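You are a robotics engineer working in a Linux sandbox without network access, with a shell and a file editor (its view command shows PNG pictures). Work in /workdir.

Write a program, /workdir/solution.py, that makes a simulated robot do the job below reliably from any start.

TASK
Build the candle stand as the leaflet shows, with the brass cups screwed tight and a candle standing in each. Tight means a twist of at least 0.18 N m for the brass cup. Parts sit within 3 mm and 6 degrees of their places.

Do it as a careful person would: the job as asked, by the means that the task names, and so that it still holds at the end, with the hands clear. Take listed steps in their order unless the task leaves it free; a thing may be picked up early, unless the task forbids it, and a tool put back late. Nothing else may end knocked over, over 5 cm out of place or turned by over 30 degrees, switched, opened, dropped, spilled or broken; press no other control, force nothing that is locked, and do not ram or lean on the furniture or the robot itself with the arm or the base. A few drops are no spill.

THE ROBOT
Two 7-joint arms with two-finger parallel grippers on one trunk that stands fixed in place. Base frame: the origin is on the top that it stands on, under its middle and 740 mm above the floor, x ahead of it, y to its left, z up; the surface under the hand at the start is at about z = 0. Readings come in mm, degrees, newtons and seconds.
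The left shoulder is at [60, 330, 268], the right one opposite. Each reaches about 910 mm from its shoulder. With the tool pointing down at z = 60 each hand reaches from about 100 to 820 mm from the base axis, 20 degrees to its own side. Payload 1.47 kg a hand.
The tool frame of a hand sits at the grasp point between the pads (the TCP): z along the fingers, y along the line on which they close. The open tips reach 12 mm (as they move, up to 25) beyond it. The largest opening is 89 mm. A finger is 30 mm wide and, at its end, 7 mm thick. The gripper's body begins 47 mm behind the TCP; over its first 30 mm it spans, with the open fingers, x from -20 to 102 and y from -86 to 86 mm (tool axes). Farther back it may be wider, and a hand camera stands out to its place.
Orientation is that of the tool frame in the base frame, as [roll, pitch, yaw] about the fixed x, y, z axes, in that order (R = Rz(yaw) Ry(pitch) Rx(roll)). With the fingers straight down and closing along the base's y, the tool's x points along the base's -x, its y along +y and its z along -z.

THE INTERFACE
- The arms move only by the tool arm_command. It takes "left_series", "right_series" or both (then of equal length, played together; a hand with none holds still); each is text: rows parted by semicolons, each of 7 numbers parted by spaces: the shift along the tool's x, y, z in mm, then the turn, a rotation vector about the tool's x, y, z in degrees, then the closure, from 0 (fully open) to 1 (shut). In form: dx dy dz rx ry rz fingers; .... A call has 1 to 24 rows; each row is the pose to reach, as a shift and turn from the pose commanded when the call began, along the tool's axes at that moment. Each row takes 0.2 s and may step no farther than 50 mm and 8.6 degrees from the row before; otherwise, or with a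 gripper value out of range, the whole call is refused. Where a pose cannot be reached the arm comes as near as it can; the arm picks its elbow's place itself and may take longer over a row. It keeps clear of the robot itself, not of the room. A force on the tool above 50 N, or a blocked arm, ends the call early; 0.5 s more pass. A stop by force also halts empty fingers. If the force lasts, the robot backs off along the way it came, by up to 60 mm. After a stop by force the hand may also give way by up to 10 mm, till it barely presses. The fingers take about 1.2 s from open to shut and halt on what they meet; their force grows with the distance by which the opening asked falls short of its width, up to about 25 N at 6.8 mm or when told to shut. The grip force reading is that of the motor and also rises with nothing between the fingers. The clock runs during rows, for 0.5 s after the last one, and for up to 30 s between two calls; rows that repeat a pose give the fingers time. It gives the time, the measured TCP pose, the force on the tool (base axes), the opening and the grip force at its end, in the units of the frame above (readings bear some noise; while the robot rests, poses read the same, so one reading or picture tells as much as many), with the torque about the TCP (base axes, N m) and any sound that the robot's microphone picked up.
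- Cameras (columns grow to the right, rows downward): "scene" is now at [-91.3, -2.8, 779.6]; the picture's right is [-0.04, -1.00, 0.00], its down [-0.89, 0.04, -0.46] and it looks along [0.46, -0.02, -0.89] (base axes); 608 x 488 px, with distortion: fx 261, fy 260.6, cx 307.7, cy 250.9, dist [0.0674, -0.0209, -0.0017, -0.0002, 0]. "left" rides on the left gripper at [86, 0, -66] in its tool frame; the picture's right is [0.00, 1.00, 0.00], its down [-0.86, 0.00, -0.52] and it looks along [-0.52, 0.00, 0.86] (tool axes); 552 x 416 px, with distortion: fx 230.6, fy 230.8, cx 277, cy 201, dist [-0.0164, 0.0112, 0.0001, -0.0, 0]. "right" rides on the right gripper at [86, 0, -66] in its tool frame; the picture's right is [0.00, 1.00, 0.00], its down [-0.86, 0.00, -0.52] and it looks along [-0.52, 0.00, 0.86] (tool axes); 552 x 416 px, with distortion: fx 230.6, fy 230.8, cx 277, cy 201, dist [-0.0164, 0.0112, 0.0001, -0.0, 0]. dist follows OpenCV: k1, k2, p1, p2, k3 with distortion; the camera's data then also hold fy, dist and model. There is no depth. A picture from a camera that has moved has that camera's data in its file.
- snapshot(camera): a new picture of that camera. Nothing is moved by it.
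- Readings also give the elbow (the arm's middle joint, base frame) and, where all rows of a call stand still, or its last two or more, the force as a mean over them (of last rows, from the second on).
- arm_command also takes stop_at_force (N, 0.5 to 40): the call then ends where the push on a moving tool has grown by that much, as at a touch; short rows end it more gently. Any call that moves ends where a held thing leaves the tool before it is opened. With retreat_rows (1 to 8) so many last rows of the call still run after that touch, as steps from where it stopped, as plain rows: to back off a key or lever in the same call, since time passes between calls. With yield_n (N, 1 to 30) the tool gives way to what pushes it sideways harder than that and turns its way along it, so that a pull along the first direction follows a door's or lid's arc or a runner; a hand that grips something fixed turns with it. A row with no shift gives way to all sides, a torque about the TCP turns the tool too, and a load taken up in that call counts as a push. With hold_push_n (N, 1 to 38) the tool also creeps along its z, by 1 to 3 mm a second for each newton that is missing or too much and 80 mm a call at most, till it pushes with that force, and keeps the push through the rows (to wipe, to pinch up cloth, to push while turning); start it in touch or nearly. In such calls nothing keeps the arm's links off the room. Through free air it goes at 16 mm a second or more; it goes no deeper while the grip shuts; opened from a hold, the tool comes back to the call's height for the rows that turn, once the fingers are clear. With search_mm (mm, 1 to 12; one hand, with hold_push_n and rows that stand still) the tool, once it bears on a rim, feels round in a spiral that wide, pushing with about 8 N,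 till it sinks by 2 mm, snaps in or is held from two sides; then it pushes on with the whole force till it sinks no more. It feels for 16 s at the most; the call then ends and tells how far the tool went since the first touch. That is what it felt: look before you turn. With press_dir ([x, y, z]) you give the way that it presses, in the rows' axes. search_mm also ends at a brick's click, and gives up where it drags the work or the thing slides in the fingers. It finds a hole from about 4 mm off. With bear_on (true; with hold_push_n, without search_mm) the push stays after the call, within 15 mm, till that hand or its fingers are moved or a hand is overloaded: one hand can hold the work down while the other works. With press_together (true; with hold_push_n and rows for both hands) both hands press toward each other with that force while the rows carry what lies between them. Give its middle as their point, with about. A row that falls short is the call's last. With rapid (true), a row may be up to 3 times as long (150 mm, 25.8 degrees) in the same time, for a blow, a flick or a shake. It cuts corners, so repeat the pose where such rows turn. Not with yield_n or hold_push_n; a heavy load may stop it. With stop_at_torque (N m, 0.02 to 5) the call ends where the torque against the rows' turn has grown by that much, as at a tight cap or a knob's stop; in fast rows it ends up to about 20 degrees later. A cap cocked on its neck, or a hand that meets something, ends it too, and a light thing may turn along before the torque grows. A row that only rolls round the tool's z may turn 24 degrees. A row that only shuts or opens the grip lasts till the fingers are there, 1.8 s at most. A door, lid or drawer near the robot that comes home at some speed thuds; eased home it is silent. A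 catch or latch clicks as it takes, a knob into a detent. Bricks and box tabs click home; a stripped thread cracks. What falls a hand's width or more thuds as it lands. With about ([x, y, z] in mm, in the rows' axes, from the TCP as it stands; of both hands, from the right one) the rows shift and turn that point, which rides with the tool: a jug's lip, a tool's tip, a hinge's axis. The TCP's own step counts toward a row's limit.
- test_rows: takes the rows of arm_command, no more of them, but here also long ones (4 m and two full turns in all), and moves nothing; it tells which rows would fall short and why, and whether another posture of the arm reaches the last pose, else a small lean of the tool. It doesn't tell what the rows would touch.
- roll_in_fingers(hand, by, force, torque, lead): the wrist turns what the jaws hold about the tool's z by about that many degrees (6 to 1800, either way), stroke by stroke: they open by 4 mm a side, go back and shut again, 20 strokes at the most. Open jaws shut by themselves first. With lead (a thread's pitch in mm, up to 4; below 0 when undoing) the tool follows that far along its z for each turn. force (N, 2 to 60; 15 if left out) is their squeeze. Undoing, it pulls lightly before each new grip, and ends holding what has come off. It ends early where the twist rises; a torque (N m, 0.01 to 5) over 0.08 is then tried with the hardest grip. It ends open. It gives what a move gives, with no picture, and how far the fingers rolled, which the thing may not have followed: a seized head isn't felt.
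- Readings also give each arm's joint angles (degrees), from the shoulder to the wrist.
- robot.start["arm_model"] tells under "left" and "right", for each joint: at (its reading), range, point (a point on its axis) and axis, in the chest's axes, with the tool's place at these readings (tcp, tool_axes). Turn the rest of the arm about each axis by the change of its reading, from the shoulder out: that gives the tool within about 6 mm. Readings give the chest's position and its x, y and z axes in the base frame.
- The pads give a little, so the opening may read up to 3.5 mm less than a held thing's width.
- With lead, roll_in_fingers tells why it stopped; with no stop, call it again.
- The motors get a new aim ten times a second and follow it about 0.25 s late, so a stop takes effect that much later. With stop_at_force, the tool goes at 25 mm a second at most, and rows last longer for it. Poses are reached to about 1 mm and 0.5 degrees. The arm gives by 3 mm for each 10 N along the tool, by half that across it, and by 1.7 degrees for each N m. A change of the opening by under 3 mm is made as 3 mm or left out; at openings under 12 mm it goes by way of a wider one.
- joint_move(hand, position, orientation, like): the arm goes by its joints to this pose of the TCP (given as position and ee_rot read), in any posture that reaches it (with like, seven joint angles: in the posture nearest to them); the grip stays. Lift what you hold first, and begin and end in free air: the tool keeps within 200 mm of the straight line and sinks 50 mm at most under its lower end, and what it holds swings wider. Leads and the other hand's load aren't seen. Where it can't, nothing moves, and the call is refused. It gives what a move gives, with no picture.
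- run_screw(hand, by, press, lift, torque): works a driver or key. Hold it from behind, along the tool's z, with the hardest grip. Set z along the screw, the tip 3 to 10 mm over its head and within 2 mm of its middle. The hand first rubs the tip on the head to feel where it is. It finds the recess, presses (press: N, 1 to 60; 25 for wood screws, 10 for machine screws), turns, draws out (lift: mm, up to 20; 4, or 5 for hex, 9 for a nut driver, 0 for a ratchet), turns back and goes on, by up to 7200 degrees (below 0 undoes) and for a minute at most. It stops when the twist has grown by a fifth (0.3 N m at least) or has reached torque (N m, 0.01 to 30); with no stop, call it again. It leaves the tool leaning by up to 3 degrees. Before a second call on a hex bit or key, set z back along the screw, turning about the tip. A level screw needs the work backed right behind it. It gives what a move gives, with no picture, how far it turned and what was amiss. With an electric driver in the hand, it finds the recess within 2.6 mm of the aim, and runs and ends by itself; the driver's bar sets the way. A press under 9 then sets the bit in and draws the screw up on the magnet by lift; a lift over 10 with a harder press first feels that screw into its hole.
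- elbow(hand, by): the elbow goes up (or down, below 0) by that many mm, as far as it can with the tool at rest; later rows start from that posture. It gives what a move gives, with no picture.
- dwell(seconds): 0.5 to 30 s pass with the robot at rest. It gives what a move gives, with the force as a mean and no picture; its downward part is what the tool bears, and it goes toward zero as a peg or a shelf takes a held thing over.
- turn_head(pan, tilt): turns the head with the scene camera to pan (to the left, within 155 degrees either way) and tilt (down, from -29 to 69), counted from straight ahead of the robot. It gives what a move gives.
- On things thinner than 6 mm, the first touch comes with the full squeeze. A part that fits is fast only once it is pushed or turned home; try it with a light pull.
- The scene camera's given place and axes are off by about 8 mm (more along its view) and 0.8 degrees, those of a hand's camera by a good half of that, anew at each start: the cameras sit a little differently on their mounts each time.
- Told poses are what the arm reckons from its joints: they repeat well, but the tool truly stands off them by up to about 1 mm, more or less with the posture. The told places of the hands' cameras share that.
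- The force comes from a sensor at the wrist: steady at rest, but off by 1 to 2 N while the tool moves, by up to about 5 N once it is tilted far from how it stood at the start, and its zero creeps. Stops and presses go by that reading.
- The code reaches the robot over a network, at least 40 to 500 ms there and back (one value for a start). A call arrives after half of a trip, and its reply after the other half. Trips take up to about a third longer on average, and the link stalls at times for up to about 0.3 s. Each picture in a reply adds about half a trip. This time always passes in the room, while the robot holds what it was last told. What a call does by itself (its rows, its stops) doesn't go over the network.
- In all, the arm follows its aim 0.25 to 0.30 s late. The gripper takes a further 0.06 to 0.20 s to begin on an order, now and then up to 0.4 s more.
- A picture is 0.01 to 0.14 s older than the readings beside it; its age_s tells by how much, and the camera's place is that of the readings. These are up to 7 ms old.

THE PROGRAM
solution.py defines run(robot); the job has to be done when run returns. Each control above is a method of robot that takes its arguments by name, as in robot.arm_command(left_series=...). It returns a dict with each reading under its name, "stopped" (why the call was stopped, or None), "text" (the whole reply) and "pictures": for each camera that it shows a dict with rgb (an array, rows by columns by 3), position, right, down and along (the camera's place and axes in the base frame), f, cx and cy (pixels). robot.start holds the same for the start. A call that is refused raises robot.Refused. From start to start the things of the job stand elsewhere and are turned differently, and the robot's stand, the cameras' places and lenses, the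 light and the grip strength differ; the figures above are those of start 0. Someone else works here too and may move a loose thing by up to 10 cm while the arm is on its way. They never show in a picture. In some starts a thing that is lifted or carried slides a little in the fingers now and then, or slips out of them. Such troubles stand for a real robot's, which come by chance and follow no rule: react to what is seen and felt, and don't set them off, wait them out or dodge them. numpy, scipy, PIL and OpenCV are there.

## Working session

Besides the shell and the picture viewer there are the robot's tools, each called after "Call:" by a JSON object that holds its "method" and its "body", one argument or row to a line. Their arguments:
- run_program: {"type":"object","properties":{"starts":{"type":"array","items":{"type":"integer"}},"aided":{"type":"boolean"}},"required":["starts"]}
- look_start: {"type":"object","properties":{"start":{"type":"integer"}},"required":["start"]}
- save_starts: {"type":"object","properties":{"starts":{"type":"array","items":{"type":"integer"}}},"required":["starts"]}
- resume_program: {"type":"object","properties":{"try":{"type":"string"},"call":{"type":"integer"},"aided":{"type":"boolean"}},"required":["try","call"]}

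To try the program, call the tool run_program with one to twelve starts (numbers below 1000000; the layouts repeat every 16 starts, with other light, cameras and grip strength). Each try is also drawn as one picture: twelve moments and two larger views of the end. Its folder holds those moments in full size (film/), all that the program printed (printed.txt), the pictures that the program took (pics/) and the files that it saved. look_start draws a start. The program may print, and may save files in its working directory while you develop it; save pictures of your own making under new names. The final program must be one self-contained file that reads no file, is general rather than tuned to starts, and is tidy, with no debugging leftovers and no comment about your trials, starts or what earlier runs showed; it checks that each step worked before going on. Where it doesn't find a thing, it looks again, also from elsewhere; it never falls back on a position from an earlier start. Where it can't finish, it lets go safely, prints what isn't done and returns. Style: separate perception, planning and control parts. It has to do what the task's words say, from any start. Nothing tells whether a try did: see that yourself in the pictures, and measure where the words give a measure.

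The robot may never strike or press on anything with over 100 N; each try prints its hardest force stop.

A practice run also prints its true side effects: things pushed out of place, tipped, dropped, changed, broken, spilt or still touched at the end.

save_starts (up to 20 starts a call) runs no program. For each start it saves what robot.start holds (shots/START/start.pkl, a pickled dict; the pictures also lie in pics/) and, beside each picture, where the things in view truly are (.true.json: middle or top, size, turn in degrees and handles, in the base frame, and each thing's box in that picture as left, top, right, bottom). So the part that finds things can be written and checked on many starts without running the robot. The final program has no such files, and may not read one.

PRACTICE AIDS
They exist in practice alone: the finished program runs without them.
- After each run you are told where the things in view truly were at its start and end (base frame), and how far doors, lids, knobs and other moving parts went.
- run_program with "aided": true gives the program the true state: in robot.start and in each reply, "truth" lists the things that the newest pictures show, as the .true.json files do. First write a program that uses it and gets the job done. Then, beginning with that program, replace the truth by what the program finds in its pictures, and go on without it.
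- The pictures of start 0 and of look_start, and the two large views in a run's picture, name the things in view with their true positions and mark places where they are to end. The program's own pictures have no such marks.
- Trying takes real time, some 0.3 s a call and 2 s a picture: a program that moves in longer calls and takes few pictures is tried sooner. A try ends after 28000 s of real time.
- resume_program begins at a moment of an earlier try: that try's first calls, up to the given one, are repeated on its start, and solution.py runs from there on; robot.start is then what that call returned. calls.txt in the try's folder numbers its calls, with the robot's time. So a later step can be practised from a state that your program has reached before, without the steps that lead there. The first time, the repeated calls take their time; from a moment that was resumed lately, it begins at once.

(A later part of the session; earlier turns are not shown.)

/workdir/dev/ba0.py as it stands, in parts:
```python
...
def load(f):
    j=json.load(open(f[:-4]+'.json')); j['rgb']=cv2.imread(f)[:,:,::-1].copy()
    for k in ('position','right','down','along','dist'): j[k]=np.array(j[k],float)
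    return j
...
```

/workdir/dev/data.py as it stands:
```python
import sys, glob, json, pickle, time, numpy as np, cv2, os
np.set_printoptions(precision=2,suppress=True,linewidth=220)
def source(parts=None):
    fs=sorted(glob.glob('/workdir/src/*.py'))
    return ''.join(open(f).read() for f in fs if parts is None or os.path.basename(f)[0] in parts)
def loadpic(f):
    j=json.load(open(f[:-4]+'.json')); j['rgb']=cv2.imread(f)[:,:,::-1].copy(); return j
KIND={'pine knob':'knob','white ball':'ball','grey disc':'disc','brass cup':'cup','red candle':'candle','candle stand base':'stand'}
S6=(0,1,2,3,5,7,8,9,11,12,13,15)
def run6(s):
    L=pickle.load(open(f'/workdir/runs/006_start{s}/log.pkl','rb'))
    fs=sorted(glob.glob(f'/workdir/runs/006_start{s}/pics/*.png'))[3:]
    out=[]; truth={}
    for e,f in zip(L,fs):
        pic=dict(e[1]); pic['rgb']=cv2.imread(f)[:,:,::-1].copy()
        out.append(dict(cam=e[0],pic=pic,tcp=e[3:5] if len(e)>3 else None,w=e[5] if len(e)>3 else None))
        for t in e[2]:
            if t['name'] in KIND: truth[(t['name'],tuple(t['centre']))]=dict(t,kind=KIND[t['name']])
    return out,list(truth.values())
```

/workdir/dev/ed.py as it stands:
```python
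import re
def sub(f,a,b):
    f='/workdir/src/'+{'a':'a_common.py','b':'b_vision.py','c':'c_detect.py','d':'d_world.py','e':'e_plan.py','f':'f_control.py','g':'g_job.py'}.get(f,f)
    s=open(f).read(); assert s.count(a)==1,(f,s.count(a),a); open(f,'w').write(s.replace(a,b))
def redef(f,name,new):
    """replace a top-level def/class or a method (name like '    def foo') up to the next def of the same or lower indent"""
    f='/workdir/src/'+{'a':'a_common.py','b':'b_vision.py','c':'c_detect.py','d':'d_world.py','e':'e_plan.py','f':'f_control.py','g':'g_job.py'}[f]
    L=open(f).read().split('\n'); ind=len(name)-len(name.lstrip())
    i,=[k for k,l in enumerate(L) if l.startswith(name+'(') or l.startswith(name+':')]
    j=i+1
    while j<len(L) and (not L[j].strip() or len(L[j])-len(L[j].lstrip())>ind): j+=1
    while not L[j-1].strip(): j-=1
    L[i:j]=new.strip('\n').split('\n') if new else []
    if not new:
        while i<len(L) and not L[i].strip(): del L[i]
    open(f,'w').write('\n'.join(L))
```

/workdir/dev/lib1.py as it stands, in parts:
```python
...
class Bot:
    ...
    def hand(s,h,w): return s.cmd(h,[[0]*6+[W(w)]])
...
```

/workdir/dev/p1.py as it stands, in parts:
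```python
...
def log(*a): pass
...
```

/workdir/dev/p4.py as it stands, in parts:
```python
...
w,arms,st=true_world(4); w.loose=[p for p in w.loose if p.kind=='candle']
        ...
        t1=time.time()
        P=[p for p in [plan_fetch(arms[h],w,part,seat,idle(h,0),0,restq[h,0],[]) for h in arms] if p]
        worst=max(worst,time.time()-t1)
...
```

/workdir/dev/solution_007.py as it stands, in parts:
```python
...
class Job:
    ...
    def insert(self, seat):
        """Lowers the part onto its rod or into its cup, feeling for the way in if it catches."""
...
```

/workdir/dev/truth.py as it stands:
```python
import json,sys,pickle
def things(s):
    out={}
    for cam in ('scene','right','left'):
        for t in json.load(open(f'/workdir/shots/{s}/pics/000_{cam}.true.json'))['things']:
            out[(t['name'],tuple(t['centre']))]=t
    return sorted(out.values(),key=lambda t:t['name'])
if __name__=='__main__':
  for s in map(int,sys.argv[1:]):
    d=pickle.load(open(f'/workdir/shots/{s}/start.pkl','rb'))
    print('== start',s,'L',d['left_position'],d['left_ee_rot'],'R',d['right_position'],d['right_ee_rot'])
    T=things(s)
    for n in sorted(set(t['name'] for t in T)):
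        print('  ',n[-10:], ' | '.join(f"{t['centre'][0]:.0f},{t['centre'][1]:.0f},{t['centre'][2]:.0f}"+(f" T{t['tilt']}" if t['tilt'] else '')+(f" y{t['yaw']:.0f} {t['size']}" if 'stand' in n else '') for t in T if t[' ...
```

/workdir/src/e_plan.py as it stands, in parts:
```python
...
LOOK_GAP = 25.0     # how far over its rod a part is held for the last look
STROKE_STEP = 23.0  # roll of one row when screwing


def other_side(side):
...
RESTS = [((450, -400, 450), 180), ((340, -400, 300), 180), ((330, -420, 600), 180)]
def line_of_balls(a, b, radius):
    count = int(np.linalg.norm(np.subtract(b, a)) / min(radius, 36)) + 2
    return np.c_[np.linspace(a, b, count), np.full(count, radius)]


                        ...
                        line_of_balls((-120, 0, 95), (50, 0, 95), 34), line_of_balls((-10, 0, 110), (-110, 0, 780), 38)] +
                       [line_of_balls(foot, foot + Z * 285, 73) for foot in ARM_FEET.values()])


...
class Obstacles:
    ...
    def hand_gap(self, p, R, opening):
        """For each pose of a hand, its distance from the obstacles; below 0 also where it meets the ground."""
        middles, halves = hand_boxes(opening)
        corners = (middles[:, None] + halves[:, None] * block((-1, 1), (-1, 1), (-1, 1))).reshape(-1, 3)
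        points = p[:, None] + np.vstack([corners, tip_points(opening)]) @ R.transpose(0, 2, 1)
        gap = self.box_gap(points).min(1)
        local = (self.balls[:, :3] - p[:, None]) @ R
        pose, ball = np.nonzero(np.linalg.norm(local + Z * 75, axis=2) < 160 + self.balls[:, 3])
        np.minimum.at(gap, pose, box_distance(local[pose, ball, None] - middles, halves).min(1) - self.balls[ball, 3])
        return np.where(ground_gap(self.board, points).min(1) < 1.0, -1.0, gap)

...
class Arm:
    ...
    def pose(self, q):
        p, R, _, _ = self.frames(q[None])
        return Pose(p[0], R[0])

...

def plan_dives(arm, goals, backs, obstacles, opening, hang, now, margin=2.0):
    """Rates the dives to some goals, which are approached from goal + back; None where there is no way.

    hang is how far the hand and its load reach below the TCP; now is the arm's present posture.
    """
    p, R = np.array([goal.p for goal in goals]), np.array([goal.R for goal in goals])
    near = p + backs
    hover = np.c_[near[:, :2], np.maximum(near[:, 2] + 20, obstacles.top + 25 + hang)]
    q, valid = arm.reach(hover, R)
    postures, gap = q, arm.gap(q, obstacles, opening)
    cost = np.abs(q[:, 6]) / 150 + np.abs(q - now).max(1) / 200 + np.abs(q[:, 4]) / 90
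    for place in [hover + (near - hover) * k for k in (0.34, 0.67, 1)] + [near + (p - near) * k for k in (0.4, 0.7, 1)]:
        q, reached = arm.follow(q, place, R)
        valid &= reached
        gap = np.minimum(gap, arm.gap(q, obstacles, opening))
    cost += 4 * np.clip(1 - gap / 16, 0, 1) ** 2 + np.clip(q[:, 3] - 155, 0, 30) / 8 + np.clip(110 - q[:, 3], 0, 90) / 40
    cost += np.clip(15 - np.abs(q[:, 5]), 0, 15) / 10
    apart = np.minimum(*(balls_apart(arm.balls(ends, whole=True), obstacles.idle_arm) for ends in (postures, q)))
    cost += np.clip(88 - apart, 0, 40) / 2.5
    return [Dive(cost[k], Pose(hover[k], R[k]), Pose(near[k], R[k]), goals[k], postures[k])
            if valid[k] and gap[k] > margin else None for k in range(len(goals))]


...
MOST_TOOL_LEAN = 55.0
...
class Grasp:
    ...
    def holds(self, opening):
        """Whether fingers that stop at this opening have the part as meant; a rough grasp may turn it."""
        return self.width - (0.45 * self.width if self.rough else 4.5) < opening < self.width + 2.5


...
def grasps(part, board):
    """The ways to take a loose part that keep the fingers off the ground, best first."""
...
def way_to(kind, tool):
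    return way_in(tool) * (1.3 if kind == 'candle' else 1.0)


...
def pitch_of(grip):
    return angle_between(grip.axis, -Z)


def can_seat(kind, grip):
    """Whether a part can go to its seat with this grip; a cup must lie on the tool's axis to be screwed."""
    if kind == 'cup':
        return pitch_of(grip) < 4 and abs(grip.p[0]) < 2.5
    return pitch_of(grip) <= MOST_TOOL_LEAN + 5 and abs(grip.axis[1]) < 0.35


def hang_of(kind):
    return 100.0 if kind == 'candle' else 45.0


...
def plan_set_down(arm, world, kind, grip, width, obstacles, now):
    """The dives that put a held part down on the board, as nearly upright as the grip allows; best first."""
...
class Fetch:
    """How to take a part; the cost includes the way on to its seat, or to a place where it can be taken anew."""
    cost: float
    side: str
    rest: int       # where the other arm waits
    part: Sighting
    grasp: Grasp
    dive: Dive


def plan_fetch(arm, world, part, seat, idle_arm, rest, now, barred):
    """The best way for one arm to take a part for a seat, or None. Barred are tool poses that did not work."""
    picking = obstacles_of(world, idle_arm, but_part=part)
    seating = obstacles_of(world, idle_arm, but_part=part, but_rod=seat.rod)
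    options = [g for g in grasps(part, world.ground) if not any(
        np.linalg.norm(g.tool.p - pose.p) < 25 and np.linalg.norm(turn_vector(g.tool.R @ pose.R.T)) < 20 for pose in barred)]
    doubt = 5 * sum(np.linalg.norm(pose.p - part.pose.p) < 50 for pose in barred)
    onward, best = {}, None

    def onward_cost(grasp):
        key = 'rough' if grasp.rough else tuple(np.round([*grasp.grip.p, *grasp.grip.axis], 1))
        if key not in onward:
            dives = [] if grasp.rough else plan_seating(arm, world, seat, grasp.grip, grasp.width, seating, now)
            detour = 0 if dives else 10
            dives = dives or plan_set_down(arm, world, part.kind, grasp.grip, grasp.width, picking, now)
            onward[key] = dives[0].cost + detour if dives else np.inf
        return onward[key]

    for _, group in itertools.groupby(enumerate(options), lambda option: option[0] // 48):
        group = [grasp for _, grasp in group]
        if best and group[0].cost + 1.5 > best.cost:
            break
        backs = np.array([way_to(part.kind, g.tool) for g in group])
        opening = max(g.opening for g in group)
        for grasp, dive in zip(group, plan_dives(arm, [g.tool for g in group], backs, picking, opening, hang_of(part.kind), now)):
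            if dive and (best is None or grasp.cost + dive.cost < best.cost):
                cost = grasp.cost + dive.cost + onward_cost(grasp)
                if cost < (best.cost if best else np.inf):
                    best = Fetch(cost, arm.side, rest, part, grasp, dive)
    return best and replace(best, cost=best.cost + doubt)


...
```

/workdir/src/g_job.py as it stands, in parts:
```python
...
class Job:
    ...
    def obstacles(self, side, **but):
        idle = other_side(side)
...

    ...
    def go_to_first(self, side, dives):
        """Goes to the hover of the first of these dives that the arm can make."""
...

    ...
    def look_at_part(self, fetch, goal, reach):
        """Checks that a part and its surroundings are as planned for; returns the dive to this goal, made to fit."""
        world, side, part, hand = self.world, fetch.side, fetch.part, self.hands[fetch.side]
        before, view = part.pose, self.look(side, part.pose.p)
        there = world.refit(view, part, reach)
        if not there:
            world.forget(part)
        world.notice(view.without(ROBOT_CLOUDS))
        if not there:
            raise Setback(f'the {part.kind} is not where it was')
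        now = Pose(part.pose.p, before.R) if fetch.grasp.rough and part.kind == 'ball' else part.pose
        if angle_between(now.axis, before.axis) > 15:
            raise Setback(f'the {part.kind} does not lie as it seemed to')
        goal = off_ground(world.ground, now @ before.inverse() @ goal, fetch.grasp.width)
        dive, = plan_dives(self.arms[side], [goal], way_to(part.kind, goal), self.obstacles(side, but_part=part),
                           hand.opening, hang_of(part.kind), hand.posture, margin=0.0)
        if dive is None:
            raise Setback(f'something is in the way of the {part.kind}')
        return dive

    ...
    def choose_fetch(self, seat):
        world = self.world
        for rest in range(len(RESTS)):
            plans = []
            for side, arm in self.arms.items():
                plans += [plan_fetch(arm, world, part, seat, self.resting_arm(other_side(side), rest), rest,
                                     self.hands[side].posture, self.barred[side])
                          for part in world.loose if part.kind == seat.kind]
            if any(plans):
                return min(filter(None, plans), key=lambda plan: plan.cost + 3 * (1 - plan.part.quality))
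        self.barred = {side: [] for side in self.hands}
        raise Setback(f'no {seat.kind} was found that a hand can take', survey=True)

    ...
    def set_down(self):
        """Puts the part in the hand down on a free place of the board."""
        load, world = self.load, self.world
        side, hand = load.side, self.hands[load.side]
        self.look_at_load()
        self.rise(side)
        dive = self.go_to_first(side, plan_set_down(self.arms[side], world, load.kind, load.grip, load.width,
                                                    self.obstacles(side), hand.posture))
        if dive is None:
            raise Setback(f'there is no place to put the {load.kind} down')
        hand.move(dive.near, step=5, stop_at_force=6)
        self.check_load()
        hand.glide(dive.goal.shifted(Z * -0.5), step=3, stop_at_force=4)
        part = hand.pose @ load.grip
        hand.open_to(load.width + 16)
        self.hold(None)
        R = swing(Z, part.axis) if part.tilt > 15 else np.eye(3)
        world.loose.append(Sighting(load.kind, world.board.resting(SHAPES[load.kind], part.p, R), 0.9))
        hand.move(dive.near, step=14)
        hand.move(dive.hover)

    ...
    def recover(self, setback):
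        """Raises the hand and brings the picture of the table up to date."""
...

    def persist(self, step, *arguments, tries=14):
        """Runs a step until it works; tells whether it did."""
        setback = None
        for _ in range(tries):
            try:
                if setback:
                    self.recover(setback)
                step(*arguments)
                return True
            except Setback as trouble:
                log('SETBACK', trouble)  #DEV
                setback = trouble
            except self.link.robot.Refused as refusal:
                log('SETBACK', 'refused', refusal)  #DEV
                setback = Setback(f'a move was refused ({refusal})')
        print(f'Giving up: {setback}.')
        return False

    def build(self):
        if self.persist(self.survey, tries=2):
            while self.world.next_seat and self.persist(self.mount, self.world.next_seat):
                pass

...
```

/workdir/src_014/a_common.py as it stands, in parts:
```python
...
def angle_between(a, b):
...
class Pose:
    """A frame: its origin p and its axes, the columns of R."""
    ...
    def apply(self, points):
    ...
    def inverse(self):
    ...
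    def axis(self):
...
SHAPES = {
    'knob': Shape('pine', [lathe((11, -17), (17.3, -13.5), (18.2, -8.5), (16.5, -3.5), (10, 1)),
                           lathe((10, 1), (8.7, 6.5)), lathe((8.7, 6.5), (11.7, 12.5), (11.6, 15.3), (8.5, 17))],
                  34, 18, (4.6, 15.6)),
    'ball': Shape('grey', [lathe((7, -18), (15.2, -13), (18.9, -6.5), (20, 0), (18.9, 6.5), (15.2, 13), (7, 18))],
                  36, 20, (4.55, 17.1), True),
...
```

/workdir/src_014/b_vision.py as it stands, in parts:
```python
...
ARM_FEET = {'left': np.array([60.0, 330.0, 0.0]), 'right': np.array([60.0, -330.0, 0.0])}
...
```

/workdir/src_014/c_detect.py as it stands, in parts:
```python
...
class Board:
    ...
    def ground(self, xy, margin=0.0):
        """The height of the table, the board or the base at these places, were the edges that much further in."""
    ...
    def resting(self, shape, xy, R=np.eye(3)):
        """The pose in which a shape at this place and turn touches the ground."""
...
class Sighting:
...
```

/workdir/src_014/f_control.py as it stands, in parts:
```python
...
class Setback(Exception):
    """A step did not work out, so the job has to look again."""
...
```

```bash
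cd /workdir; cat src/c_detect.py
```

```text
# Redness and yellowness of each paint against the green board, and their spread across and along the
# direction in which the colour of the light shifts them.
PAINTS = {
    'board': ((0.0, 0.01), 0.035, 0.09), 'table': ((0.36, 0.38), 0.04, 0.07), 'grey': ((0.15, 0.02), 0.04, 0.10),
    'pine': ((0.54, 0.59), 0.06, 0.09), 'brass': ((0.44, 1.05), 0.14, 0.20), 'red': ((0.88, 0.49), 0.11, 0.11),
    'dark': ((0.40, 0.20), 0.06, 0.07),
}
LIGHT_AXES = np.array([[0.8, 0.6], [-0.6, 0.8]], np.float32)


def board_tint(views):
    """The colour in which a camera shows the board, the greenest large thing in its pictures."""
    colours = np.vstack([v.colour[v.blind == 0][::7] for v in views])
    colours = colours[colours[:, 0] > np.percentile(colours[:, 0], 20), 1:]
    across = colours @ LIGHT_AXES[:, 0]
    return np.median(colours[across < np.percentile(across, 6) + 0.035], axis=0)


def classify(view, tint):
    """Gives a view its paints: for each, the likelihood that a pixel has it."""
    chroma = cv2.GaussianBlur(view.colour, (0, 0), 0.6)[..., 1:] - tint
    across, along = cv2.split(chroma.astype(np.float32) @ LIGHT_AXES)
    fits = {}
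    for name, (mean, narrow, wide) in PAINTS.items():
        a, b = map(float, np.array(mean) @ LIGHT_AXES)
        fits[name] = (1 + (((across - a) / narrow) ** 2 + ((along - b) / wide) ** 2) / 5) ** -3.5
    total = sum(fits.values()) + 1e-3
    view.paint = {name: value / total for name, value in fits.items()}


CELL = 4.0
GRID = np.stack(np.meshgrid(np.arange(-200, 900, CELL), np.arange(-860, 760, CELL), indexing='ij'), -1)


def top_view(view, image, z):
    """An image laid on the ground plan at heights z, and the cells that the view shows."""
    points = np.dstack([GRID, np.broadcast_to(z, GRID.shape[:2])])
    pixels = view.project(points)
    steep = np.linalg.norm(GRID - view.camera.p[:2], axis=2) < 2.4 * (view.camera.p[2] - z)
    seen = view.shows(pixels) & steep & (view.camera.local(points)[..., 2] > 20)
    return sample(image, pixels) * seen, seen.astype(np.float32)


def fused_top_view(views, paints, z):
    """For each cell, the sum over the views of the likelihood of these paints, and the number of views."""
    layers = [top_view(v, sum(v.paint[name] for name in paints), z) for v in views]
    return sum(cover for cover, _ in layers), sum(seen for _, seen in layers)


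def annulus(inner, outer):
    n = int(outer / CELL)
    r = np.hypot(*np.mgrid[-n:n + 1, -n:n + 1]) * CELL
    kernel = ((r >= inner) & (r <= outer)).astype(np.float32)
    return kernel / kernel.sum()


def peaks(score, least, apart):
    """The cells of the ground plan where a score peaks, best first."""
    found = []
    cells = np.argwhere((score >= cv2.dilate(score, np.ones((3, 3)))) & (score > least))
    for i, j in sorted(cells, key=lambda c: -score[c[0], c[1]]):
        if all(np.linalg.norm(GRID[i, j] - GRID[other]) > apart for other in found):
            found.append((i, j))
    return found


def blob_score(view, paint, heights):
    """For each cell of the ground plan, how much it shows a patch of this paint about as large as a bead."""
    cover, seen = top_view(view, view.paint[paint], heights)
    core, ring = annulus(0, 17), annulus(32, 42)
    around = cv2.filter2D(cover, -1, ring) / (cv2.filter2D(seen, -1, ring) + 0.05)
    return cv2.filter2D(cover, -1, core) - around


def upright_candles(views):
    """Places on the ground plan where a candle stands."""
    layers = [fused_top_view(views, ['red'], z) for z in (40.0, 60.0, 80.0, 100.0, 116.0)]
    shares = [cover / np.maximum(seen, 1) for cover, seen in layers]
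    score = cv2.GaussianBlur(np.prod(shares, axis=0) ** 0.2, (0, 0), 1.3)
    return [GRID[cell] for cell in peaks(score, 0.4, 35)]


def inside_rectangle(frame, half, xy):
    local = (np.asarray(xy)[..., :2] - frame.p[:2]) @ frame.R[:2, :2]
    return (half - np.abs(local)).min(-1)


@dataclass
class Board:
    """The work board: its middle and its half sizes; and the stand, on whose base things can lie too."""
    pose: Pose
    half: np.ndarray
    stand: Pose = None

    def inside(self, xy):
        """How far within the board's edge these places lie; below 0 outside."""
        return inside_rectangle(self.pose, self.half, xy)

    def on_base(self, xy, margin=0.0):
        return bool(self.stand) & (inside_rectangle(self.stand or Pose(), BASE_HALF, xy) > margin)

    def ground(self, xy, margin=0.0):
        """The height of the table, the board or the base at these places, were the edges that much further in."""
        return np.where(self.on_base(xy, margin), (self.stand or Pose()).p[2], BOARD_TOP * (self.inside(xy) > margin))

    def resting(self, shape, xy, R=np.eye(3)):
        """The pose in which a shape at this place and turn touches the ground."""
        points = shape.cloud @ R.T
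        heights = self.stand.p[2] if self.on_base(xy) else BOARD_TOP * (self.inside(points[:, :2] + xy[:2]) > 0)
        return Pose([xy[0], xy[1], np.max(heights - points[:, 2])], R)


def largest_patch(mask):
    count, labels, stats, _ = cv2.connectedComponentsWithStats(mask.astype(np.uint8))
    if count < 2:
        return np.zeros((0, 2), np.float32)
    return GRID[labels == 1 + stats[1:, cv2.CC_STAT_AREA].argmax()].astype(np.float32)


def rectangle(points, z):
    """The smallest rectangle round some places: its frame, with x along the long side, and its half sizes."""
    centre, size, angle = cv2.minAreaRect(points)
    return Pose([*centre, z], turn(Z * (angle + 90 * (size[1] > size[0])))), np.sort(size)[::-1] / 2 + CELL / 3


def find_board(views):
    cover, seen = fused_top_view(views, ['board'], BOARD_TOP)
    green = cv2.morphologyEx((cover > 0.35 * seen + 0.2).astype(np.uint8), cv2.MORPH_OPEN, np.ones((3, 3)))
    patch = largest_patch(green)
    return Board(*rectangle(patch, BOARD_TOP)) if len(patch) > 2000 else None


@dataclass
class Room:
    """What stands round the table: walls at its far and right edges, and the leaflet leaning back."""
    far: float
    right: float
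    left: float
    leaflet: tuple      # x of its front foot, and the y that it spans


def find_room(views, board):
    """Takes whatever does not look like the table or the board for a wall or the leaflet."""
    layers = [top_view(v, v.paint['board'] + v.paint['table'], 0.0)[0] for v in views]
    bare = np.max([cv2.GaussianBlur(layer, (0, 0), 1.0) for layer in layers], axis=0) > 0.6
    bare = cv2.morphologyEx(bare.astype(np.uint8), cv2.MORPH_OPEN, np.ones((5, 5))) | (board.inside(GRID) > -8)
    shown = np.max([top_view(v, v.paint['board'], 0.0)[1] for v in views], axis=0) > 0
    patch = largest_patch(bare)
    xs, ys = GRID[:, 0, 0], GRID[0, :, 1]
    beside = patch[np.abs(patch[:, 0] - board.pose.p[0]) < 150]
    far, right, left = np.percentile(patch[:, 0], 99.7), *np.percentile(beside[:, 1], [0.3, 99.7])
    beyond = (bare == 0) & (xs > board.pose.p[0])[:, None]
    front = np.where(beyond.any(0), xs[beyond.argmax(0)], xs[-1])
    covered = shown & (bare == 0)
    deep = np.array([covered[(xs >= x) & (xs < x + 110), j].mean() > 0.9 for j, x in enumerate(front)])
    near = deep & (front < far - 120) & (ys > right + 60) & (ys < left - 60)
    closed = cv2.morphologyEx(near[None].astype(np.uint8), cv2.MORPH_CLOSE, np.ones((1, 9)))[0]
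    runs = [list(run) for on, run in itertools.groupby(range(len(ys)), lambda j: closed[j]) if on]
    span = max(runs, key=len, default=[])
    if len(span) < 25:
        return Room(far, right, left, (far, 0.0, 0.0))
    return Room(far, right, left, (np.percentile(front[span], 15) - CELL, ys[span[0]], ys[span[-1]]))


def paint_share(targets, pose):
    """How much of a shape's picture has its paint."""
    total = count = 0.0
    for view, shape in targets:
        inner = pose.apply(np.vstack([piece.mean(0) + (piece[::3] - piece.mean(0)) * k
                                      for piece in shape.pieces for k in (0.45, 0.8)]))
        pixels = view.project(inner)
        seen = view.shows(pixels)
        total += sample(view.paint[shape.paint], pixels[None])[0, seen].sum()
        count += seen.sum()
    return total / max(count, 20)


BORE_LEANS = np.array([turn(Z * heading) @ turn(Y * lean) for lean in range(1, 79, 2) for heading in np.arange(0, 360, 120 / lean)])


def bore_direction(view, centre):
    """The direction from a ball's middle to the darkest spot on it, and how much darker than its rim that spot is."""
    frames = swing(Z, unit(view.camera.p - centre)) @ BORE_LEANS
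    pixels = view.project(centre + lathe((2.5, 17.1), (6.8, 17.8))[::5] @ frames.transpose(0, 2, 1))
    light = sample(view.colour[..., 0], pixels)
    depth = (np.sort(light[:, 8:], 1)[:, 2] - light[:, :8].mean(1)) * view.shows(pixels[:, :8]).all(1)
    return frames[depth.argmax(), :, 2], float(depth.max())


def facing_bore(views, pose):
    """A ball's pose, turned if its bore is not where the views should show it; and whether they show it well."""
    way, depth, view = max(((*bore_direction(view, pose.p), view) for view in views), key=lambda spot: spot[1])
    shown = depth > max(0.25, 0.17 * view.scale(pose.p))
    if not shown:
        way, toward = pose.axis, unit(views[0].camera.p - pose.p)
        plain = abs(toward @ way) > max(0.37, 0.45 / views[0].scale(pose.p))
        if plain and views[0].shows(views[0].project(pose.p + way * np.sign(toward @ way) * 17)):
            way = unit(np.cross(toward, np.cross(way, toward)))
    full = shown and angle_between(way, view.camera.p - pose.p) < 66
    way = way * np.sign(way @ pose.axis + 1e-6)
    if angle_between(way, pose.axis) > (10 if full else 14):
        pose = Pose(pose.p, swing(pose.axis, way) @ pose.R)
    return pose, full


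@dataclass(eq=False)
class Sighting:
    kind: str
    pose: Pose
    quality: float


def rated_fit(targets, start, freedom, prior=None):
    """Fits a body and rates the fit by its edges and its paint."""
    pose, support = fit(targets, start, freedom, prior)
    return pose, support * min(1.0, paint_share(targets, pose) / 0.6)


def fit_part(views, kind, start, freedom, prior=None):
    """Fits a part and rates the fit. A ball's outline tells little of its axis, so that is taken from its bore."""
    shape, prior = SHAPES[kind], prior or start
    if kind == 'ball' and freedom[3:].any():
        shifts, outline = freedom * np.repeat([[1], [0]], 3, axis=0), Shape(shape.paint, shape.pieces)
        start, shown = facing_bore(views, fit([(view, outline) for view in views], start, shifts, prior)[0])
        freedom, prior = freedom if shown else shifts, Pose(prior.p, start.R)
    return rated_fit([(view, shape) for view in views], start, freedom, prior)


def appraise(views, kind, start, freedom, prior=None):
    pose, quality = fit_part(views, kind, start, freedom, prior)
    axis = -pose.axis if SHAPES[kind].two_way and pose.axis[2] < 0 else pose.axis
    return Sighting(kind, Pose(pose.p, swing(Z, axis)), quality)


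def distinct(sightings):
    """The best of each group of sightings that share a place."""
    kept = []
    for s in sorted(sightings, key=lambda s: -s.quality):
        if all(np.linalg.norm(s.pose.p - other.pose.p) > 25 for other in kept):
            kept.append(s)
    return kept


def centred(view, shape, pose, reach):
    """A pose moved over the ground, by up to about reach mm, to where the contour fits best; and how well."""
    shift, votes = best_shift(view, shape, pose, max(3.0, reach * view.scale(pose.p)))
    return Pose(view.at_height(view.project(pose.p) + shift, pose.p[2]), pose.R), votes


def leaning_axes(kind):
    """Directions in which a part's axis may come to rest."""
    leans = {'knob': (38, 70, 105, 180), 'cup': (50, 80, 104, 180), 'disc': (24, 90)}[kind]
    return [turn(Z * heading) @ turn(Y * lean) @ Z for lean in leans
            for heading in (range(0, 360, 30) if lean < 180 else (0,))]


def examine_upright(views, kind, xy, board):
    """The best fit of a part that stands upright at about xy; near an edge, on either side of it."""
    shape, grounds = SHAPES[kind], {float(board.ground(xy, margin)) for margin in (-20, 0, 20)}
    starts = [centred(views[0], shape, Pose([*xy[:2], z + shape.height / 2]), 14)[0] for z in grounds]
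    return max((appraise(views, kind, start, leeway(10, 0.5, 0)) for start in starts), key=lambda s: s.quality)


def examine(views, kind, xy, board):
    """The pose of a loose part of this kind at about xy: upright if that explains the views, else leaning."""
    shape, view = SHAPES[kind], views[0]
    upright = examine_upright(views, kind, xy, board)
    if kind == 'ball' or upright.quality > 0.8:
        starts = [upright.pose]
    else:
        tries = [centred(view, shape, board.resting(shape, xy, swing(Z, axis)), 14) for axis in leaning_axes(kind)]
        starts = [pose for pose, _ in sorted(tries, key=lambda t: -t[1])[:3]] + [upright.pose]
    leaning = max((appraise(views, kind, s, leeway(10, 2.0, 15), board.resting(shape, s.p, s.R)) for s in starts),
                  key=lambda s: s.quality)
    if leaning.pose.tilt > 9 and leaning.quality > upright.quality + (-0.02 if kind == 'ball' else 0.05):
        return leaning
    return upright


def find_parts(views, board, wanted, kinds, look=examine):
    """The loose parts of these kinds that the views show at the places that wanted(xy) accepts."""
    found, heights = [], 22 + BASE_HEIGHT * board.on_base(GRID, -10)
    for paint in sorted({SHAPES[kind].paint for kind in kinds}):
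        scores = np.array([blob_score(view, paint, heights) for view in views])
        for cell in peaks(np.sort(scores, axis=0)[-2:].mean(0), 0.3, 30):
            if not wanted(GRID[cell]):
                continue
            merit = scores[(slice(None),) + cell]
            order = np.argsort([-m * np.sqrt(v.scale([*GRID[cell], 22])) for m, v in zip(merit, views)])
            clear = [views[k] for k in order[:3] if merit[k] > 0.5 * merit[order[0]]]
            best = max((look(clear, kind, GRID[cell], board) for kind in SHAPES if SHAPES[kind].paint == paint),
                       key=lambda s: s.quality)
            if best.quality > 0.45 and best.kind in kinds:
                found.append(best)
    return distinct(found)


RACKED_CANDLE = Shape('red', [np.maximum(SHAPES['candle'].cloud, (-np.inf, -np.inf, RACK_DEPTH - 58))])


def examine_candle(views, near):
    """A candle that stands at about this pose; a rack may hide its foot."""
    pose, quality = rated_fit([(view, RACKED_CANDLE) for view in views], near, leeway(5, 0.3, 0))
    return Sighting('candle', pose, quality)


def standing_candles(views, board, rack):
    """The upright candles; until the rack's place is known, they are all taken to be in it."""
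    def foot(xy):
        return RACK_TOP - RACK_DEPTH if rack is None or inside_rectangle(rack, RACK_HALF, xy) > 0 else board.ground(xy)

    return [examine_candle(views, Pose([*xy, foot(xy) + SHAPES['candle'].height / 2])) for xy in upright_candles(views)]


def lying_candles(views, board):
    shape = SHAPES['candle']
    cover, seen = fused_top_view(views, ['red'], BOARD_TOP + shape.radius)
    count, labels = cv2.connectedComponents((cover > 0.4 * seen + 0.1).astype(np.uint8))
    found = []
    for patch in (GRID[labels == k].astype(np.float32) for k in range(1, count)):
        if len(patch) > 60:
            frame, _ = rectangle(patch, 0.0)
            starts = [board.resting(shape, frame.p, swing(Z, end * frame.R[:, 0])) for end in (1, -1)]
            fits = [appraise(views, 'candle', start, leeway(10, 2, 5, 10)) for start in starts]
            found.append(max(fits, key=lambda s: s.quality))
    return [s for s in found if s.quality > 0.45]


def find_held(view, tool, kind, expected):
    """How a part lies in the fingers, given how it should lie (both in tool axes); and how well that fits.

    One picture tells little of the distance, and of a candle's nothing. So the part is taken to be at the expected
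    height unless the picture is explained clearly better by its having slid between the pads.
    """
    view, shape, start = view.unshaded(), SHAPES[kind], tool @ expected
    (x, y, _), still = tool.R.T, np.zeros(3)

    def fitted(guess, doubtful_way, along, across, lean):
        way = unit(doubtful_way - y * (doubtful_way @ y))
        freedom = np.array([[*way * along, *still], [*np.cross(way, y) * across, *still], [*y * 0.3, *still],
                            [*still, *y * lean], [*still, *x * (2 if kind == 'ball' else 0.5)]]).T
        return fit_part([view], kind, guess, freedom, start)

    def merit(found):
        pose, quality = found
        return quality - 0.012 * np.linalg.norm(pose.p - start.p) - 0.003 * angle_between(pose.axis, start.axis)

    best = fitted(start, Z, 0.15, 2, 3)
    if merit(best) < 0.88:
        slides = [slide for slide in block(range(-12, 13, 3), (0,), range(-12, 13, 3)) if np.linalg.norm(slide) < 13]
        guesses = [Pose(start.p + tool.R @ slide, turn(y * lean) @ start.R)
                   for slide in slides for lean in ((0,) if kind == 'ball' else (0, -10, 10, -22, 22, -40, 40))]
        guesses.sort(key=lambda guess: -merit((guess, best_shift(view, shape, guess, 3.0)[1])))
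        sight, depth = start.p - view.camera.p, 0.3 if kind == 'candle' else 3
        slid = max((fitted(guess, sight, depth, 3, 10) for guess in guesses[:6]), key=merit)
        best = slid if merit(slid) > merit(best) + 0.03 else best
    return tool.inverse() @ best[0], best[1]


def rod_shape(rod, foot):
    length = ROD_LENGTHS[rod]
    return Shape('steel', [lathe((3.9, foot), (3.9, length - 2), (2.3, length)) + X * ROD_SPOTS[rod]])


def base_target(view, pose):
    """The base's outline, less its glossy sides where they mirror the board toward this camera."""
    eye, half = pose.local(view.camera.p), BASE_HALF
    mirrors = []
    for k in (0, 1):
        if -5 < abs(eye[k]) - half[k] < 0.55 * eye[2]:
            spans = [(-half[0], half[0]), (-half[1], half[1])]
            spans[k] = np.sign(eye[k]) * (half[k] + np.array([-4, 4]))
            mirrors.append(pose.apply(block(*spans, (0, -BASE_HEIGHT))))
    return view.without(mirrors), BASE


def rough_base(views):
    """The frame of the stand, roughly, from the dark patch that its base makes."""
    height = BOARD_TOP + BASE_HEIGHT
    cover, seen = fused_top_view(views, ['dark'], height)
    dark = cv2.morphologyEx((cover > 0.45 * seen + 0.1).astype(np.uint8), cv2.MORPH_OPEN, np.ones((3, 3)))
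    patch = largest_patch(cv2.morphologyEx(dark, cv2.MORPH_CLOSE, np.ones((9, 9))))
    if len(patch) < 500:
        return None
    return fit([(view, BASE) for view in views], rectangle(patch, height)[0], leeway(20, 2, 0.5, 8),
               reaches=(12, 9, 6, 4))[0]
```

```bash
cd /workdir; grep -E "FETCH|SETBACK|DROP|SEATED" runs/016_start51/log.txt | cut -c1-170 | head -40; cat dev/r.py
```

```text
45 FETCH knob [349.5 188.1  25.9] tilt 0 right cost 1.5 lean 0 pitch 0 [0.  0.  9.6] 
90 SEATED knob on the outer rod 1.2
91 FETCH knob [375.1 292.9  26.8] tilt 0 left cost 1.9 lean 0 pitch 0 [0.  0.  8.6] 
113 DROP knob rod [ 195.6 -111.2  229.7]
116 SETBACK the knob slipped out of the fingers
165 FETCH knob [101.5  44.5  17.1] tilt 0 right cost 9.6 lean 15 pitch 15 [ 7.8  0.  10.9] 
214 SEATED knob on the outer rod 0.2
215 FETCH knob [ 385.9 -541.    13.9] tilt 105 right cost 28.7 lean 0 pitch 105 [-8.2  0.  15.2] 
255 FETCH knob [328.6  17.6  24.3] tilt 105 right cost 26.5 lean 0 pitch 105 [ 0.   0.  15.1] rough
293 FETCH knob [327.9  18.   24.4] tilt 105 right cost 26.5 lean 0 pitch 105 [ 0.  -0.  15.1] rough
329 FETCH knob [328.   18.1  24.4] tilt 105 right cost 26.5 lean 0 pitch 105 [ 0.   0.  15.1] rough
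366 SETBACK no grip was found with which to seat the knob
366 FETCH knob [328.1  18.   24.4] tilt 105 right cost 26.4 lean 0 pitch 105 [ 0.   0.  15.1] rough
403 FETCH knob [328.   18.2  24.4] tilt 105 right cost 26.5 lean 0 pitch 105 [ 0.  -0.  15.1] rough
440 FETCH knob [327.9  18.3  24.3] tilt 105 right cost 26.5 lean 0 pitch 105 [ 0.  -0.  15.1] rough
477 FETCH knob [328.1  18.1  24.3] tilt 105 right cost 26.5 lean 0 pitch 105 [ 0.   0.  15.1] rough
514 SETBACK no grip was found with which to seat the knob
514 FETCH knob [328.1  18.   24.3] tilt 105 right cost 26.5 lean 0 pitch 105 [-0.  -0.  15.1] rough
550 FETCH knob [327.9  17.9  24.4] tilt 105 right cost 26.5 lean 0 pitch 105 [ 0.  -0.  15.1] rough
587 FETCH knob [328.2  18.2  24.4] tilt 105 right cost 26.5 lean 0 pitch 105 [-0.  -0.  15.1] rough
624 FETCH knob [328.   18.2  24.3] tilt 105 right cost 26.5 lean 0 pitch 105 [ 0.  -0.  15.1] rough
661 SETBACK no grip was found with which to seat the knob
661 FETCH knob [328.1  17.8  24.4] tilt 105 right cost 26.5 lean 0 pitch 105 [ 0.   0.  15.1] rough
698 FETCH knob [328.4  18.2  24.3] tilt 105 right cost 26.5 lean 0 pitch 105 [ 0.   0.  15.1] rough
734 FETCH knob [328.4  18.3  24.3] tilt 105 right cost 26.4 lean 0 pitch 105 [-0.   0.  15.1] rough
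771 FETCH knob [328.   18.2  24.3] tilt 105 right cost 26.5 lean 0 pitch 105 [ 0.  -0.  15.1] rough
808 SETBACK no grip was found with which to seat the knob
808 FETCH knob [327.8  18.3  24.4] tilt 105 right cost 26.5 lean 0 pitch 105 [ 0.   0.  15.1] rough
845 FETCH knob [328.2  18.1  24.3] tilt 105 right cost 26.5 lean 0 pitch 105 [ 0.   0.  15.1] rough
882 FETCH knob [328.   18.2  24.4] tilt 105 right cost 26.4 lean 0 pitch 105 [ 0.  -0.  15.1] rough
920 FETCH knob [327.7  17.9  24.3] tilt 105 right cost 26.5 lean 0 pitch 105 [ 0.  -0.  15.1] rough
956 SETBACK no grip was found with which to seat the knob
956 FETCH knob [327.8  17.9  24.4] tilt 105 right cost 26.4 lean 0 pitch 105 [-0.  -0.  15.1] rough
993 FETCH knob [328.1  18.2  24.3] tilt 105 right cost 26.4 lean 0 pitch 105 [ 0.  -0.  15.1] rough
1029 FETCH knob [328.1  18.4  24.4] tilt 105 right cost 26.4 lean 0 pitch 105 [ 0.   0.  15.1] rough
1066 FETCH knob [327.9  18.4  24.4] tilt 105 right cost 26.5 lean 0 pitch 105 [ 0.  -0.  15.1] rough
1103 SETBACK no grip was found with which to seat the knob
1103 FETCH knob [328.1  18.1  24.4] tilt 105 right cost 26.4 lean 0 pitch 105 [ 0.  -0.  15.1] rough
1140 FETCH knob [328.2  18.3  24.3] tilt 105 right cost 26.5 lean 0 pitch 105 [ 0.   0.  15.1] rough
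1177 FETCH knob [328.3  18.3  24.4] tilt 105 right cost 26.5 lean 0 pitch 105 [-0.   0.  15.1] rough
# replay helpers
import sys; sys.path.insert(0,'/workdir/dev')
from data import *
def log(*a):
    if VERB: print(*a)
VERB=True
exec(source('abcde'))
def load_run(r):
    D=pickle.load(open(f'/workdir/runs/{r}/shots.pkl','rb')); D['run']=r
    D['cam']={}
    for s,(m,t) in D['cams'].items():
        c=Camera(); c.mount,c.tint,c.slack=m,t,1.5; D['cam'][s]=c
    fs=sorted(glob.glob(f'/workdir/runs/{r}/pics/*.png'),key=lambda f:int(f.split('/')[-1].split('_')[0]))
    fs=[f for f in fs if not f.split('/')[-1].startswith('000')]
    for s,f in zip(D['shots'],fs): s['file']=f
    D['by']={s['n']:s for s in D['shots']}
    return D
def shot_of(D,s):
    pic=dict(s['pic']); pic['rgb']=cv2.imread(s['file'])[:,:,::-1].copy()
    return Shot(pic,Pose(*s['tool']),s['w'])
def view_of(D,s):
    if isinstance(s,int): s=D['by'][s]
    return D['cam'][s['side']].develop(shot_of(D,s))
def world_of(D,s):
    if isinstance(s,int): s=D['by'][s]
    w=World(); w.board=Board(Pose(*D['board'][:2]),D['board'][2]); w.room=Room(*D['room']); w.rack=D['rack'] and Pose(*D['rack'])
    w.stand=s['stand'] and Pose(*s['stand']); w.seated=[w.seats[k] for k in s['seated']]
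    w.loose=[Sighting(k,Pose(p,R),0.9) for k,p,R in s['loose']]
    return w
def zoom(v,items,at,half=None,S=400,txt='',gain=1.4):
    c=v.project(at); half=half or 34*v.scale(at); s=S/2/half
    M=np.array([[-s,0,S/2+s*c[0]],[0,-s,S/2+s*c[1]]])
    src=np.clip(v.rgb[:,:,::-1]*gain,0,255).astype(np.uint8); src[v.blind>0,0]=np.minimum(src[v.blind>0,0],200)+50
    im=cv2.warpAffine(src,M,(S,S),flags=cv2.INTER_CUBIC)
    for k,(sh,pose) in enumerate(items):
        P,N,B=contour(v,sh,pose)
        for p in v.project(P): cv2.circle(im,tuple((M@np.r_[p,1]).round().astype(int)),1,[(255,0,255),(0,255,0),(0,255,255)][k%3],-1)
    cv2.putText(im,txt,(3,12),0,0.42,(0,255,255))
    return im
def grid(ims,cols,out='/workdir/dev/v.png'):
    ims=list(ims)
    while len(ims)%cols: ims.append(np.zeros_like(ims[0]))
    cv2.imwrite(out,np.vstack([np.hstack(ims[k:k+cols]) for k in range(0,len(ims),cols)]))
def held_truth(s):
    tool=Pose(*s['tool']); c=[t for t in s['truth'] if KIND.get(t[0])==s['load'][0] and np.linalg.norm(tool.p-t[1])<70]
    return c and (tool.local(c[0][1]),c[0][3])
```

```bash
cd /workdir && cp -r src src_016 && cat > /tmp/e1.py <<'EOF'
import sys; sys.path.insert(0,'/workdir/dev')
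from ed import *
sub('e','''                       [line_of_balls(foot, foot + Z * 285, 73) for foot in ARM_FEET.values()])
''','''                       [np.vstack([line_of_balls(Z * 0, Z * 290, 63), (7, 0, 65, 77), (-25, 0, 58, 72), (0, 0, 162, 69)]) +
                        (*foot, 0) for foot in ARM_FEET.values()])
''')
sub('e','''        """For each pose of a hand, its distance from the obstacles; below 0 also where it meets the ground."""''',
'''        """For each pose of a hand, its distance from the obstacles; far below 0 where it meets the ground."""''')
sub('e','min(1) < 1.0, -1.0, gap)','min(1) < 1.0, -100.0, gap)')
sub('e','''def plan_dives(arm, goals, backs, obstacles, opening, hang, now, margin=2.0):''','''def plan_dives(arm, goals, backs, obstacles, opening, hang, now, margin=MARGINS[0]):''')
sub('e','''STROKE_STEP = 23.0  # roll of one row when screwing
''','''STROKE_STEP = 23.0  # roll of one row when screwing
MARGINS = (2.0, -3.0)   # least gap between the padded outlines of hand and obstacles: as a rule, and if nothing else serves
''')
sub('e','''        return self.width - (0.45 * self.width if self.rough else 4.5) < opening < self.width + 2.5
''','''        less, more = (0.45 * self.width, 9) if self.rough else (4.5, 2.5)
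        return -less < opening - self.width < more
''')
sub('e','''@dataclass
class Fetch:''','''def by_ease_of_retaking(arm, world, kind, grip, dives, obstacles, now):
    """Reorders dives that put a part down on its side, by how well it then lies for a grip that can right it."""
    places = [world.board.resting(SHAPES[kind], pose.p, pose.R) for pose in (dive.goal @ grip for dive in dives)]
    if not dives or places[0].tilt < 30:
        return dives
    righting = [g for g in grasps(Sighting(kind, places[0], 1.0), world.board) if not g.rough and is_steep(g.grip)]
    costs = np.full(len(dives), 20.0)
    for grasp in righting[:4]:
        tools = [place @ places[0].inverse() @ grasp.tool for place in places]
        backs = np.array([way_to(kind, tool) for tool in tools])
        retakes = plan_dives(arm, tools, backs, obstacles, grasp.opening, hang_of(kind), now)
        costs = np.minimum(costs, [retake.cost if retake else np.inf for retake in retakes])
    return [dives[k] for k in np.argsort(costs + [dive.cost for dive in dives])]


@dataclass
class Fetch:''')
sub('e','''def can_seat(kind, grip):''','''def is_steep(grip):
    """Whether the hand can hold a part upright with this grip."""
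    return pitch_of(grip) <= MOST_TOOL_LEAN + 5


def can_seat(kind, grip):''')
sub('e','''    return pitch_of(grip) <= MOST_TOOL_LEAN + 5 and abs(grip.axis[1]) < 0.35''','''    return is_steep(grip) and abs(grip.axis[1]) < 0.35''')
sub('e','''    grasp: Grasp
    dive: Dive
''','''    grasp: Grasp
    dive: Dive
    margin: float
''')
sub('e','def plan_fetch(arm, world, part, seat, idle_arm, rest, now, barred):','def plan_fetch(arm, world, part, seat, idle_arm, rest, now, barred, margin):')
sub('e',"""        key = 'rough' if grasp.rough else tuple(np.round([*grasp.grip.p, *grasp.grip.axis], 1))""",
"""        key = pitch_of(grasp.grip) // 30 if grasp.rough else tuple(np.round([*grasp.grip.p, *grasp.grip.axis], 1))""")
sub('e','''        for grasp, dive in zip(group, plan_dives(arm, [g.tool for g in group], backs, picking, opening, hang_of(part.kind), now)):
''','''        dives = plan_dives(arm, [g.tool for g in group], backs, picking, opening, hang_of(part.kind), now, margin)
        for grasp, dive in zip(group, dives):
''')
sub('e','best = Fetch(cost, arm.side, rest, part, grasp, dive)','best = Fetch(cost, arm.side, rest, part, grasp, dive, margin)')
sub('g','''        for rest in range(len(RESTS)):
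            plans = []''','''        for margin, rest in itertools.product(MARGINS, range(len(RESTS))):
            plans = []''')
sub('g','self.hands[side].posture, self.barred[side])','self.hands[side].posture, self.barred[side], margin)')
sub('g','''        now = Pose(part.pose.p, before.R) if fetch.grasp.rough and part.kind == 'ball' else part.pose
        if angle_between(now.axis, before.axis) > 15:
''','''        now = Pose(part.pose.p, before.R) if fetch.grasp.rough else part.pose
        too_wide = fetch.grasp.rough and np.ptp(part.pose.apply(SHAPES[part.kind].cloud) @ goal.R[:, 1]) > fetch.grasp.width + 8
        if too_wide or angle_between(now.axis, before.axis) > 15:
''')
sub('g','hand.posture, margin=0.0)','hand.posture, fetch.margin - 2)')
sub('g','''        dive = self.go_to_first(side, plan_set_down(self.arms[side], world, load.kind, load.grip, load.width,
                                                    self.obstacles(side), hand.posture))
''','''        arm, obstacles = self.arms[side], self.obstacles(side)
        dives = plan_set_down(arm, world, load.kind, load.grip, load.width, obstacles, hand.posture)
        dive = self.go_to_first(side, by_ease_of_retaking(arm, world, load.kind, load.grip, dives, obstacles, hand.posture))
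''')
redef('g','    def persist','''
    def persist(self, step, *arguments, patience=16):
        """Runs a step until it works; tells whether it did. Looking all over the table uses patience up faster."""
        setback = None
        while patience > 0:
            try:
                if setback:
                    self.recover(setback)
                step(*arguments)
                return True
            except Setback as trouble:
                log('SETBACK', trouble)  #DEV
                setback = trouble
            except self.link.robot.Refused as refusal:
                log('SETBACK', 'refused', refusal)  #DEV
                setback = Setback(f'a move was refused ({refusal})')
            patience -= 3 if setback.survey else 1
        print(f'Giving up: {setback}.')
        return False
''')
sub('g','if self.persist(self.survey, tries=2):','if self.persist(self.survey, patience=8):')
EOF
python3 /tmp/e1.py && sed -i 's/restq\[h,0\],\[\]) for h in arms/restq[h,0],[],2.0) for h in arms/' dev/p1.py && cd dev && time python3 p1.py 9 0; cat data.py | head -30; cat p4.py
```

```text
== 9 move [167. -23.  37.] -> [179. -23.  37.] turn -18 [np.float64(1.0), np.float64(0.9)] 0.4s
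  knob2 [306 312  26] T0 l rest0 cost 5.2 lean 0 pitch 0 grip [0.  0.  9.6]  q [  4 -47   0 155   0  73   4] legs 1 1 1.8s
  NO PLAN knob on the middle rod [array([ 43., 233.,  17.])]
  ball2 [ 165 -419   18] T0 r rest0 cost 11.0 lean 22 pitch 23 grip [10.   0.  18.7]  q [-42 -50   0 154   1  98   3] legs 1 2 2.7s
  disc1 [ 232 -450   19] T0 r rest0 cost 6.8 lean 7 pitch 7 grip [-0.   0.  17.7]  q [-34 -48   0 154  -1  82  -4] legs 1 1 2.5s
  ball1 [ 600 -303   19] T80 r rest0 cost 11.2 lean 40 pitch 60 grip [-0.   0.  15.2]  q [ -4  -2   0 130  54  34 -86] legs 1 2 1.3s
  disc1 [195 290  19] T0 l rest0 cost 10.4 lean 23 pitch 23 grip [ 8.   0.  17.7]  q [ 16 -49   0 154   0  98   1] legs 1 1 1.2s
== 0 
  disc1 [ 204 -231   16] T24 r rest0 cost 11.9 lean 28 pitch 52 grip [ 8.   0.  11.7]  q [ 21 -37   0 149  10  96  19] legs 1 1 1.1s
import sys, glob, json, pickle, time, numpy as np, cv2, os
np.set_printoptions(precision=2,suppress=True,linewidth=220)
def source(parts=None):
    fs=sorted(glob.glob('/workdir/src/*.py'))
    return ''.join(open(f).read() for f in fs if parts is None or os.path.basename(f)[0] in parts)
def loadpic(f):
    j=json.load(open(f[:-4]+'.json')); j['rgb']=cv2.imread(f)[:,:,::-1].copy(); return j
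KIND={'pine knob':'knob','white ball':'ball','grey disc':'disc','brass cup':'cup','red candle':'candle','candle stand base':'stand'}
S6=(0,1,2,3,5,7,8,9,11,12,13,15)
def run6(s):
    L=pickle.load(open(f'/workdir/runs/006_start{s}/log.pkl','rb'))
    fs=sorted(glob.glob(f'/workdir/runs/006_start{s}/pics/*.png'))[3:]
    out=[]; truth={}
    for e,f in zip(L,fs):
        pic=dict(e[1]); pic['rgb']=cv2.imread(f)[:,:,::-1].copy()
        out.append(dict(cam=e[0],pic=pic,tcp=e[3:5] if len(e)>3 else None,w=e[5] if len(e)>3 else None))
        for t in e[2]:
            if t['name'] in KIND: truth[(t['name'],tuple(t['centre']))]=dict(t,kind=KIND[t['name']])
    return out,list(truth.values())
# map of where a part has no plan
from p1 import *
kind,tilt=sys.argv[1],float(sys.argv[2])
w,arms,st=true_world(4); w.loose=[p for p in w.loose if p.kind=='candle']
restq={(h,k):arms[h].posture(hand_pose(h,*RESTS[k])) for h in arms for k in range(len(RESTS))}
idle=lambda h,k: arms[other_side(h)].balls(restq[other_side(h),k][None],True)[0]
seat=[s for s in w.seats if s.kind==kind][0]; rng=np.random.default_rng(0); t0=time.time(); worst=0
print(kind,tilt,w.stand.p.round(),w.room)
ys=np.arange(-600,561,60)
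for x in list(range(720,300,-105))+list(range(240,-90,-60)):
    line=''
    for y in ys:
        R=turn(Z*rng.uniform(0,360))@turn(Y*tilt); part=Sighting(kind,w.ground.resting(SHAPES[kind],np.array([x,y,0.]),R),0.9)
        ob=obstacles_of(w,idle('left',0))
        if min(np.linalg.norm(part.pose.p[:2]-f[:2]) for f in [*ARM_FEET.values(),0*Z])<85 or not w.open_ground(np.array([x,y])) or ob.ball_gap(part_balls(kind,part.pose)[None])[0]<-15: line+='  #'; continue
        t1=time.time()
        P=[p for p in [plan_fetch(arms[h],w,part,seat,idle(h,0),0,restq[h,0],[]) for h in arms] if p]
        worst=max(worst,time.time()-t1)
        f=min(P,key=lambda f:f.cost) if P else None
        line+=' --' if not f else '%2d%s'%(min(f.cost,99),'R' if f.grasp.rough else ' ')
    print('%4d'%x,line)
print('%.0fs worst %.1f'%(time.time()-t0,worst))
real	0m49.073s
user	0m49.168s
sys	0m0.072s
```

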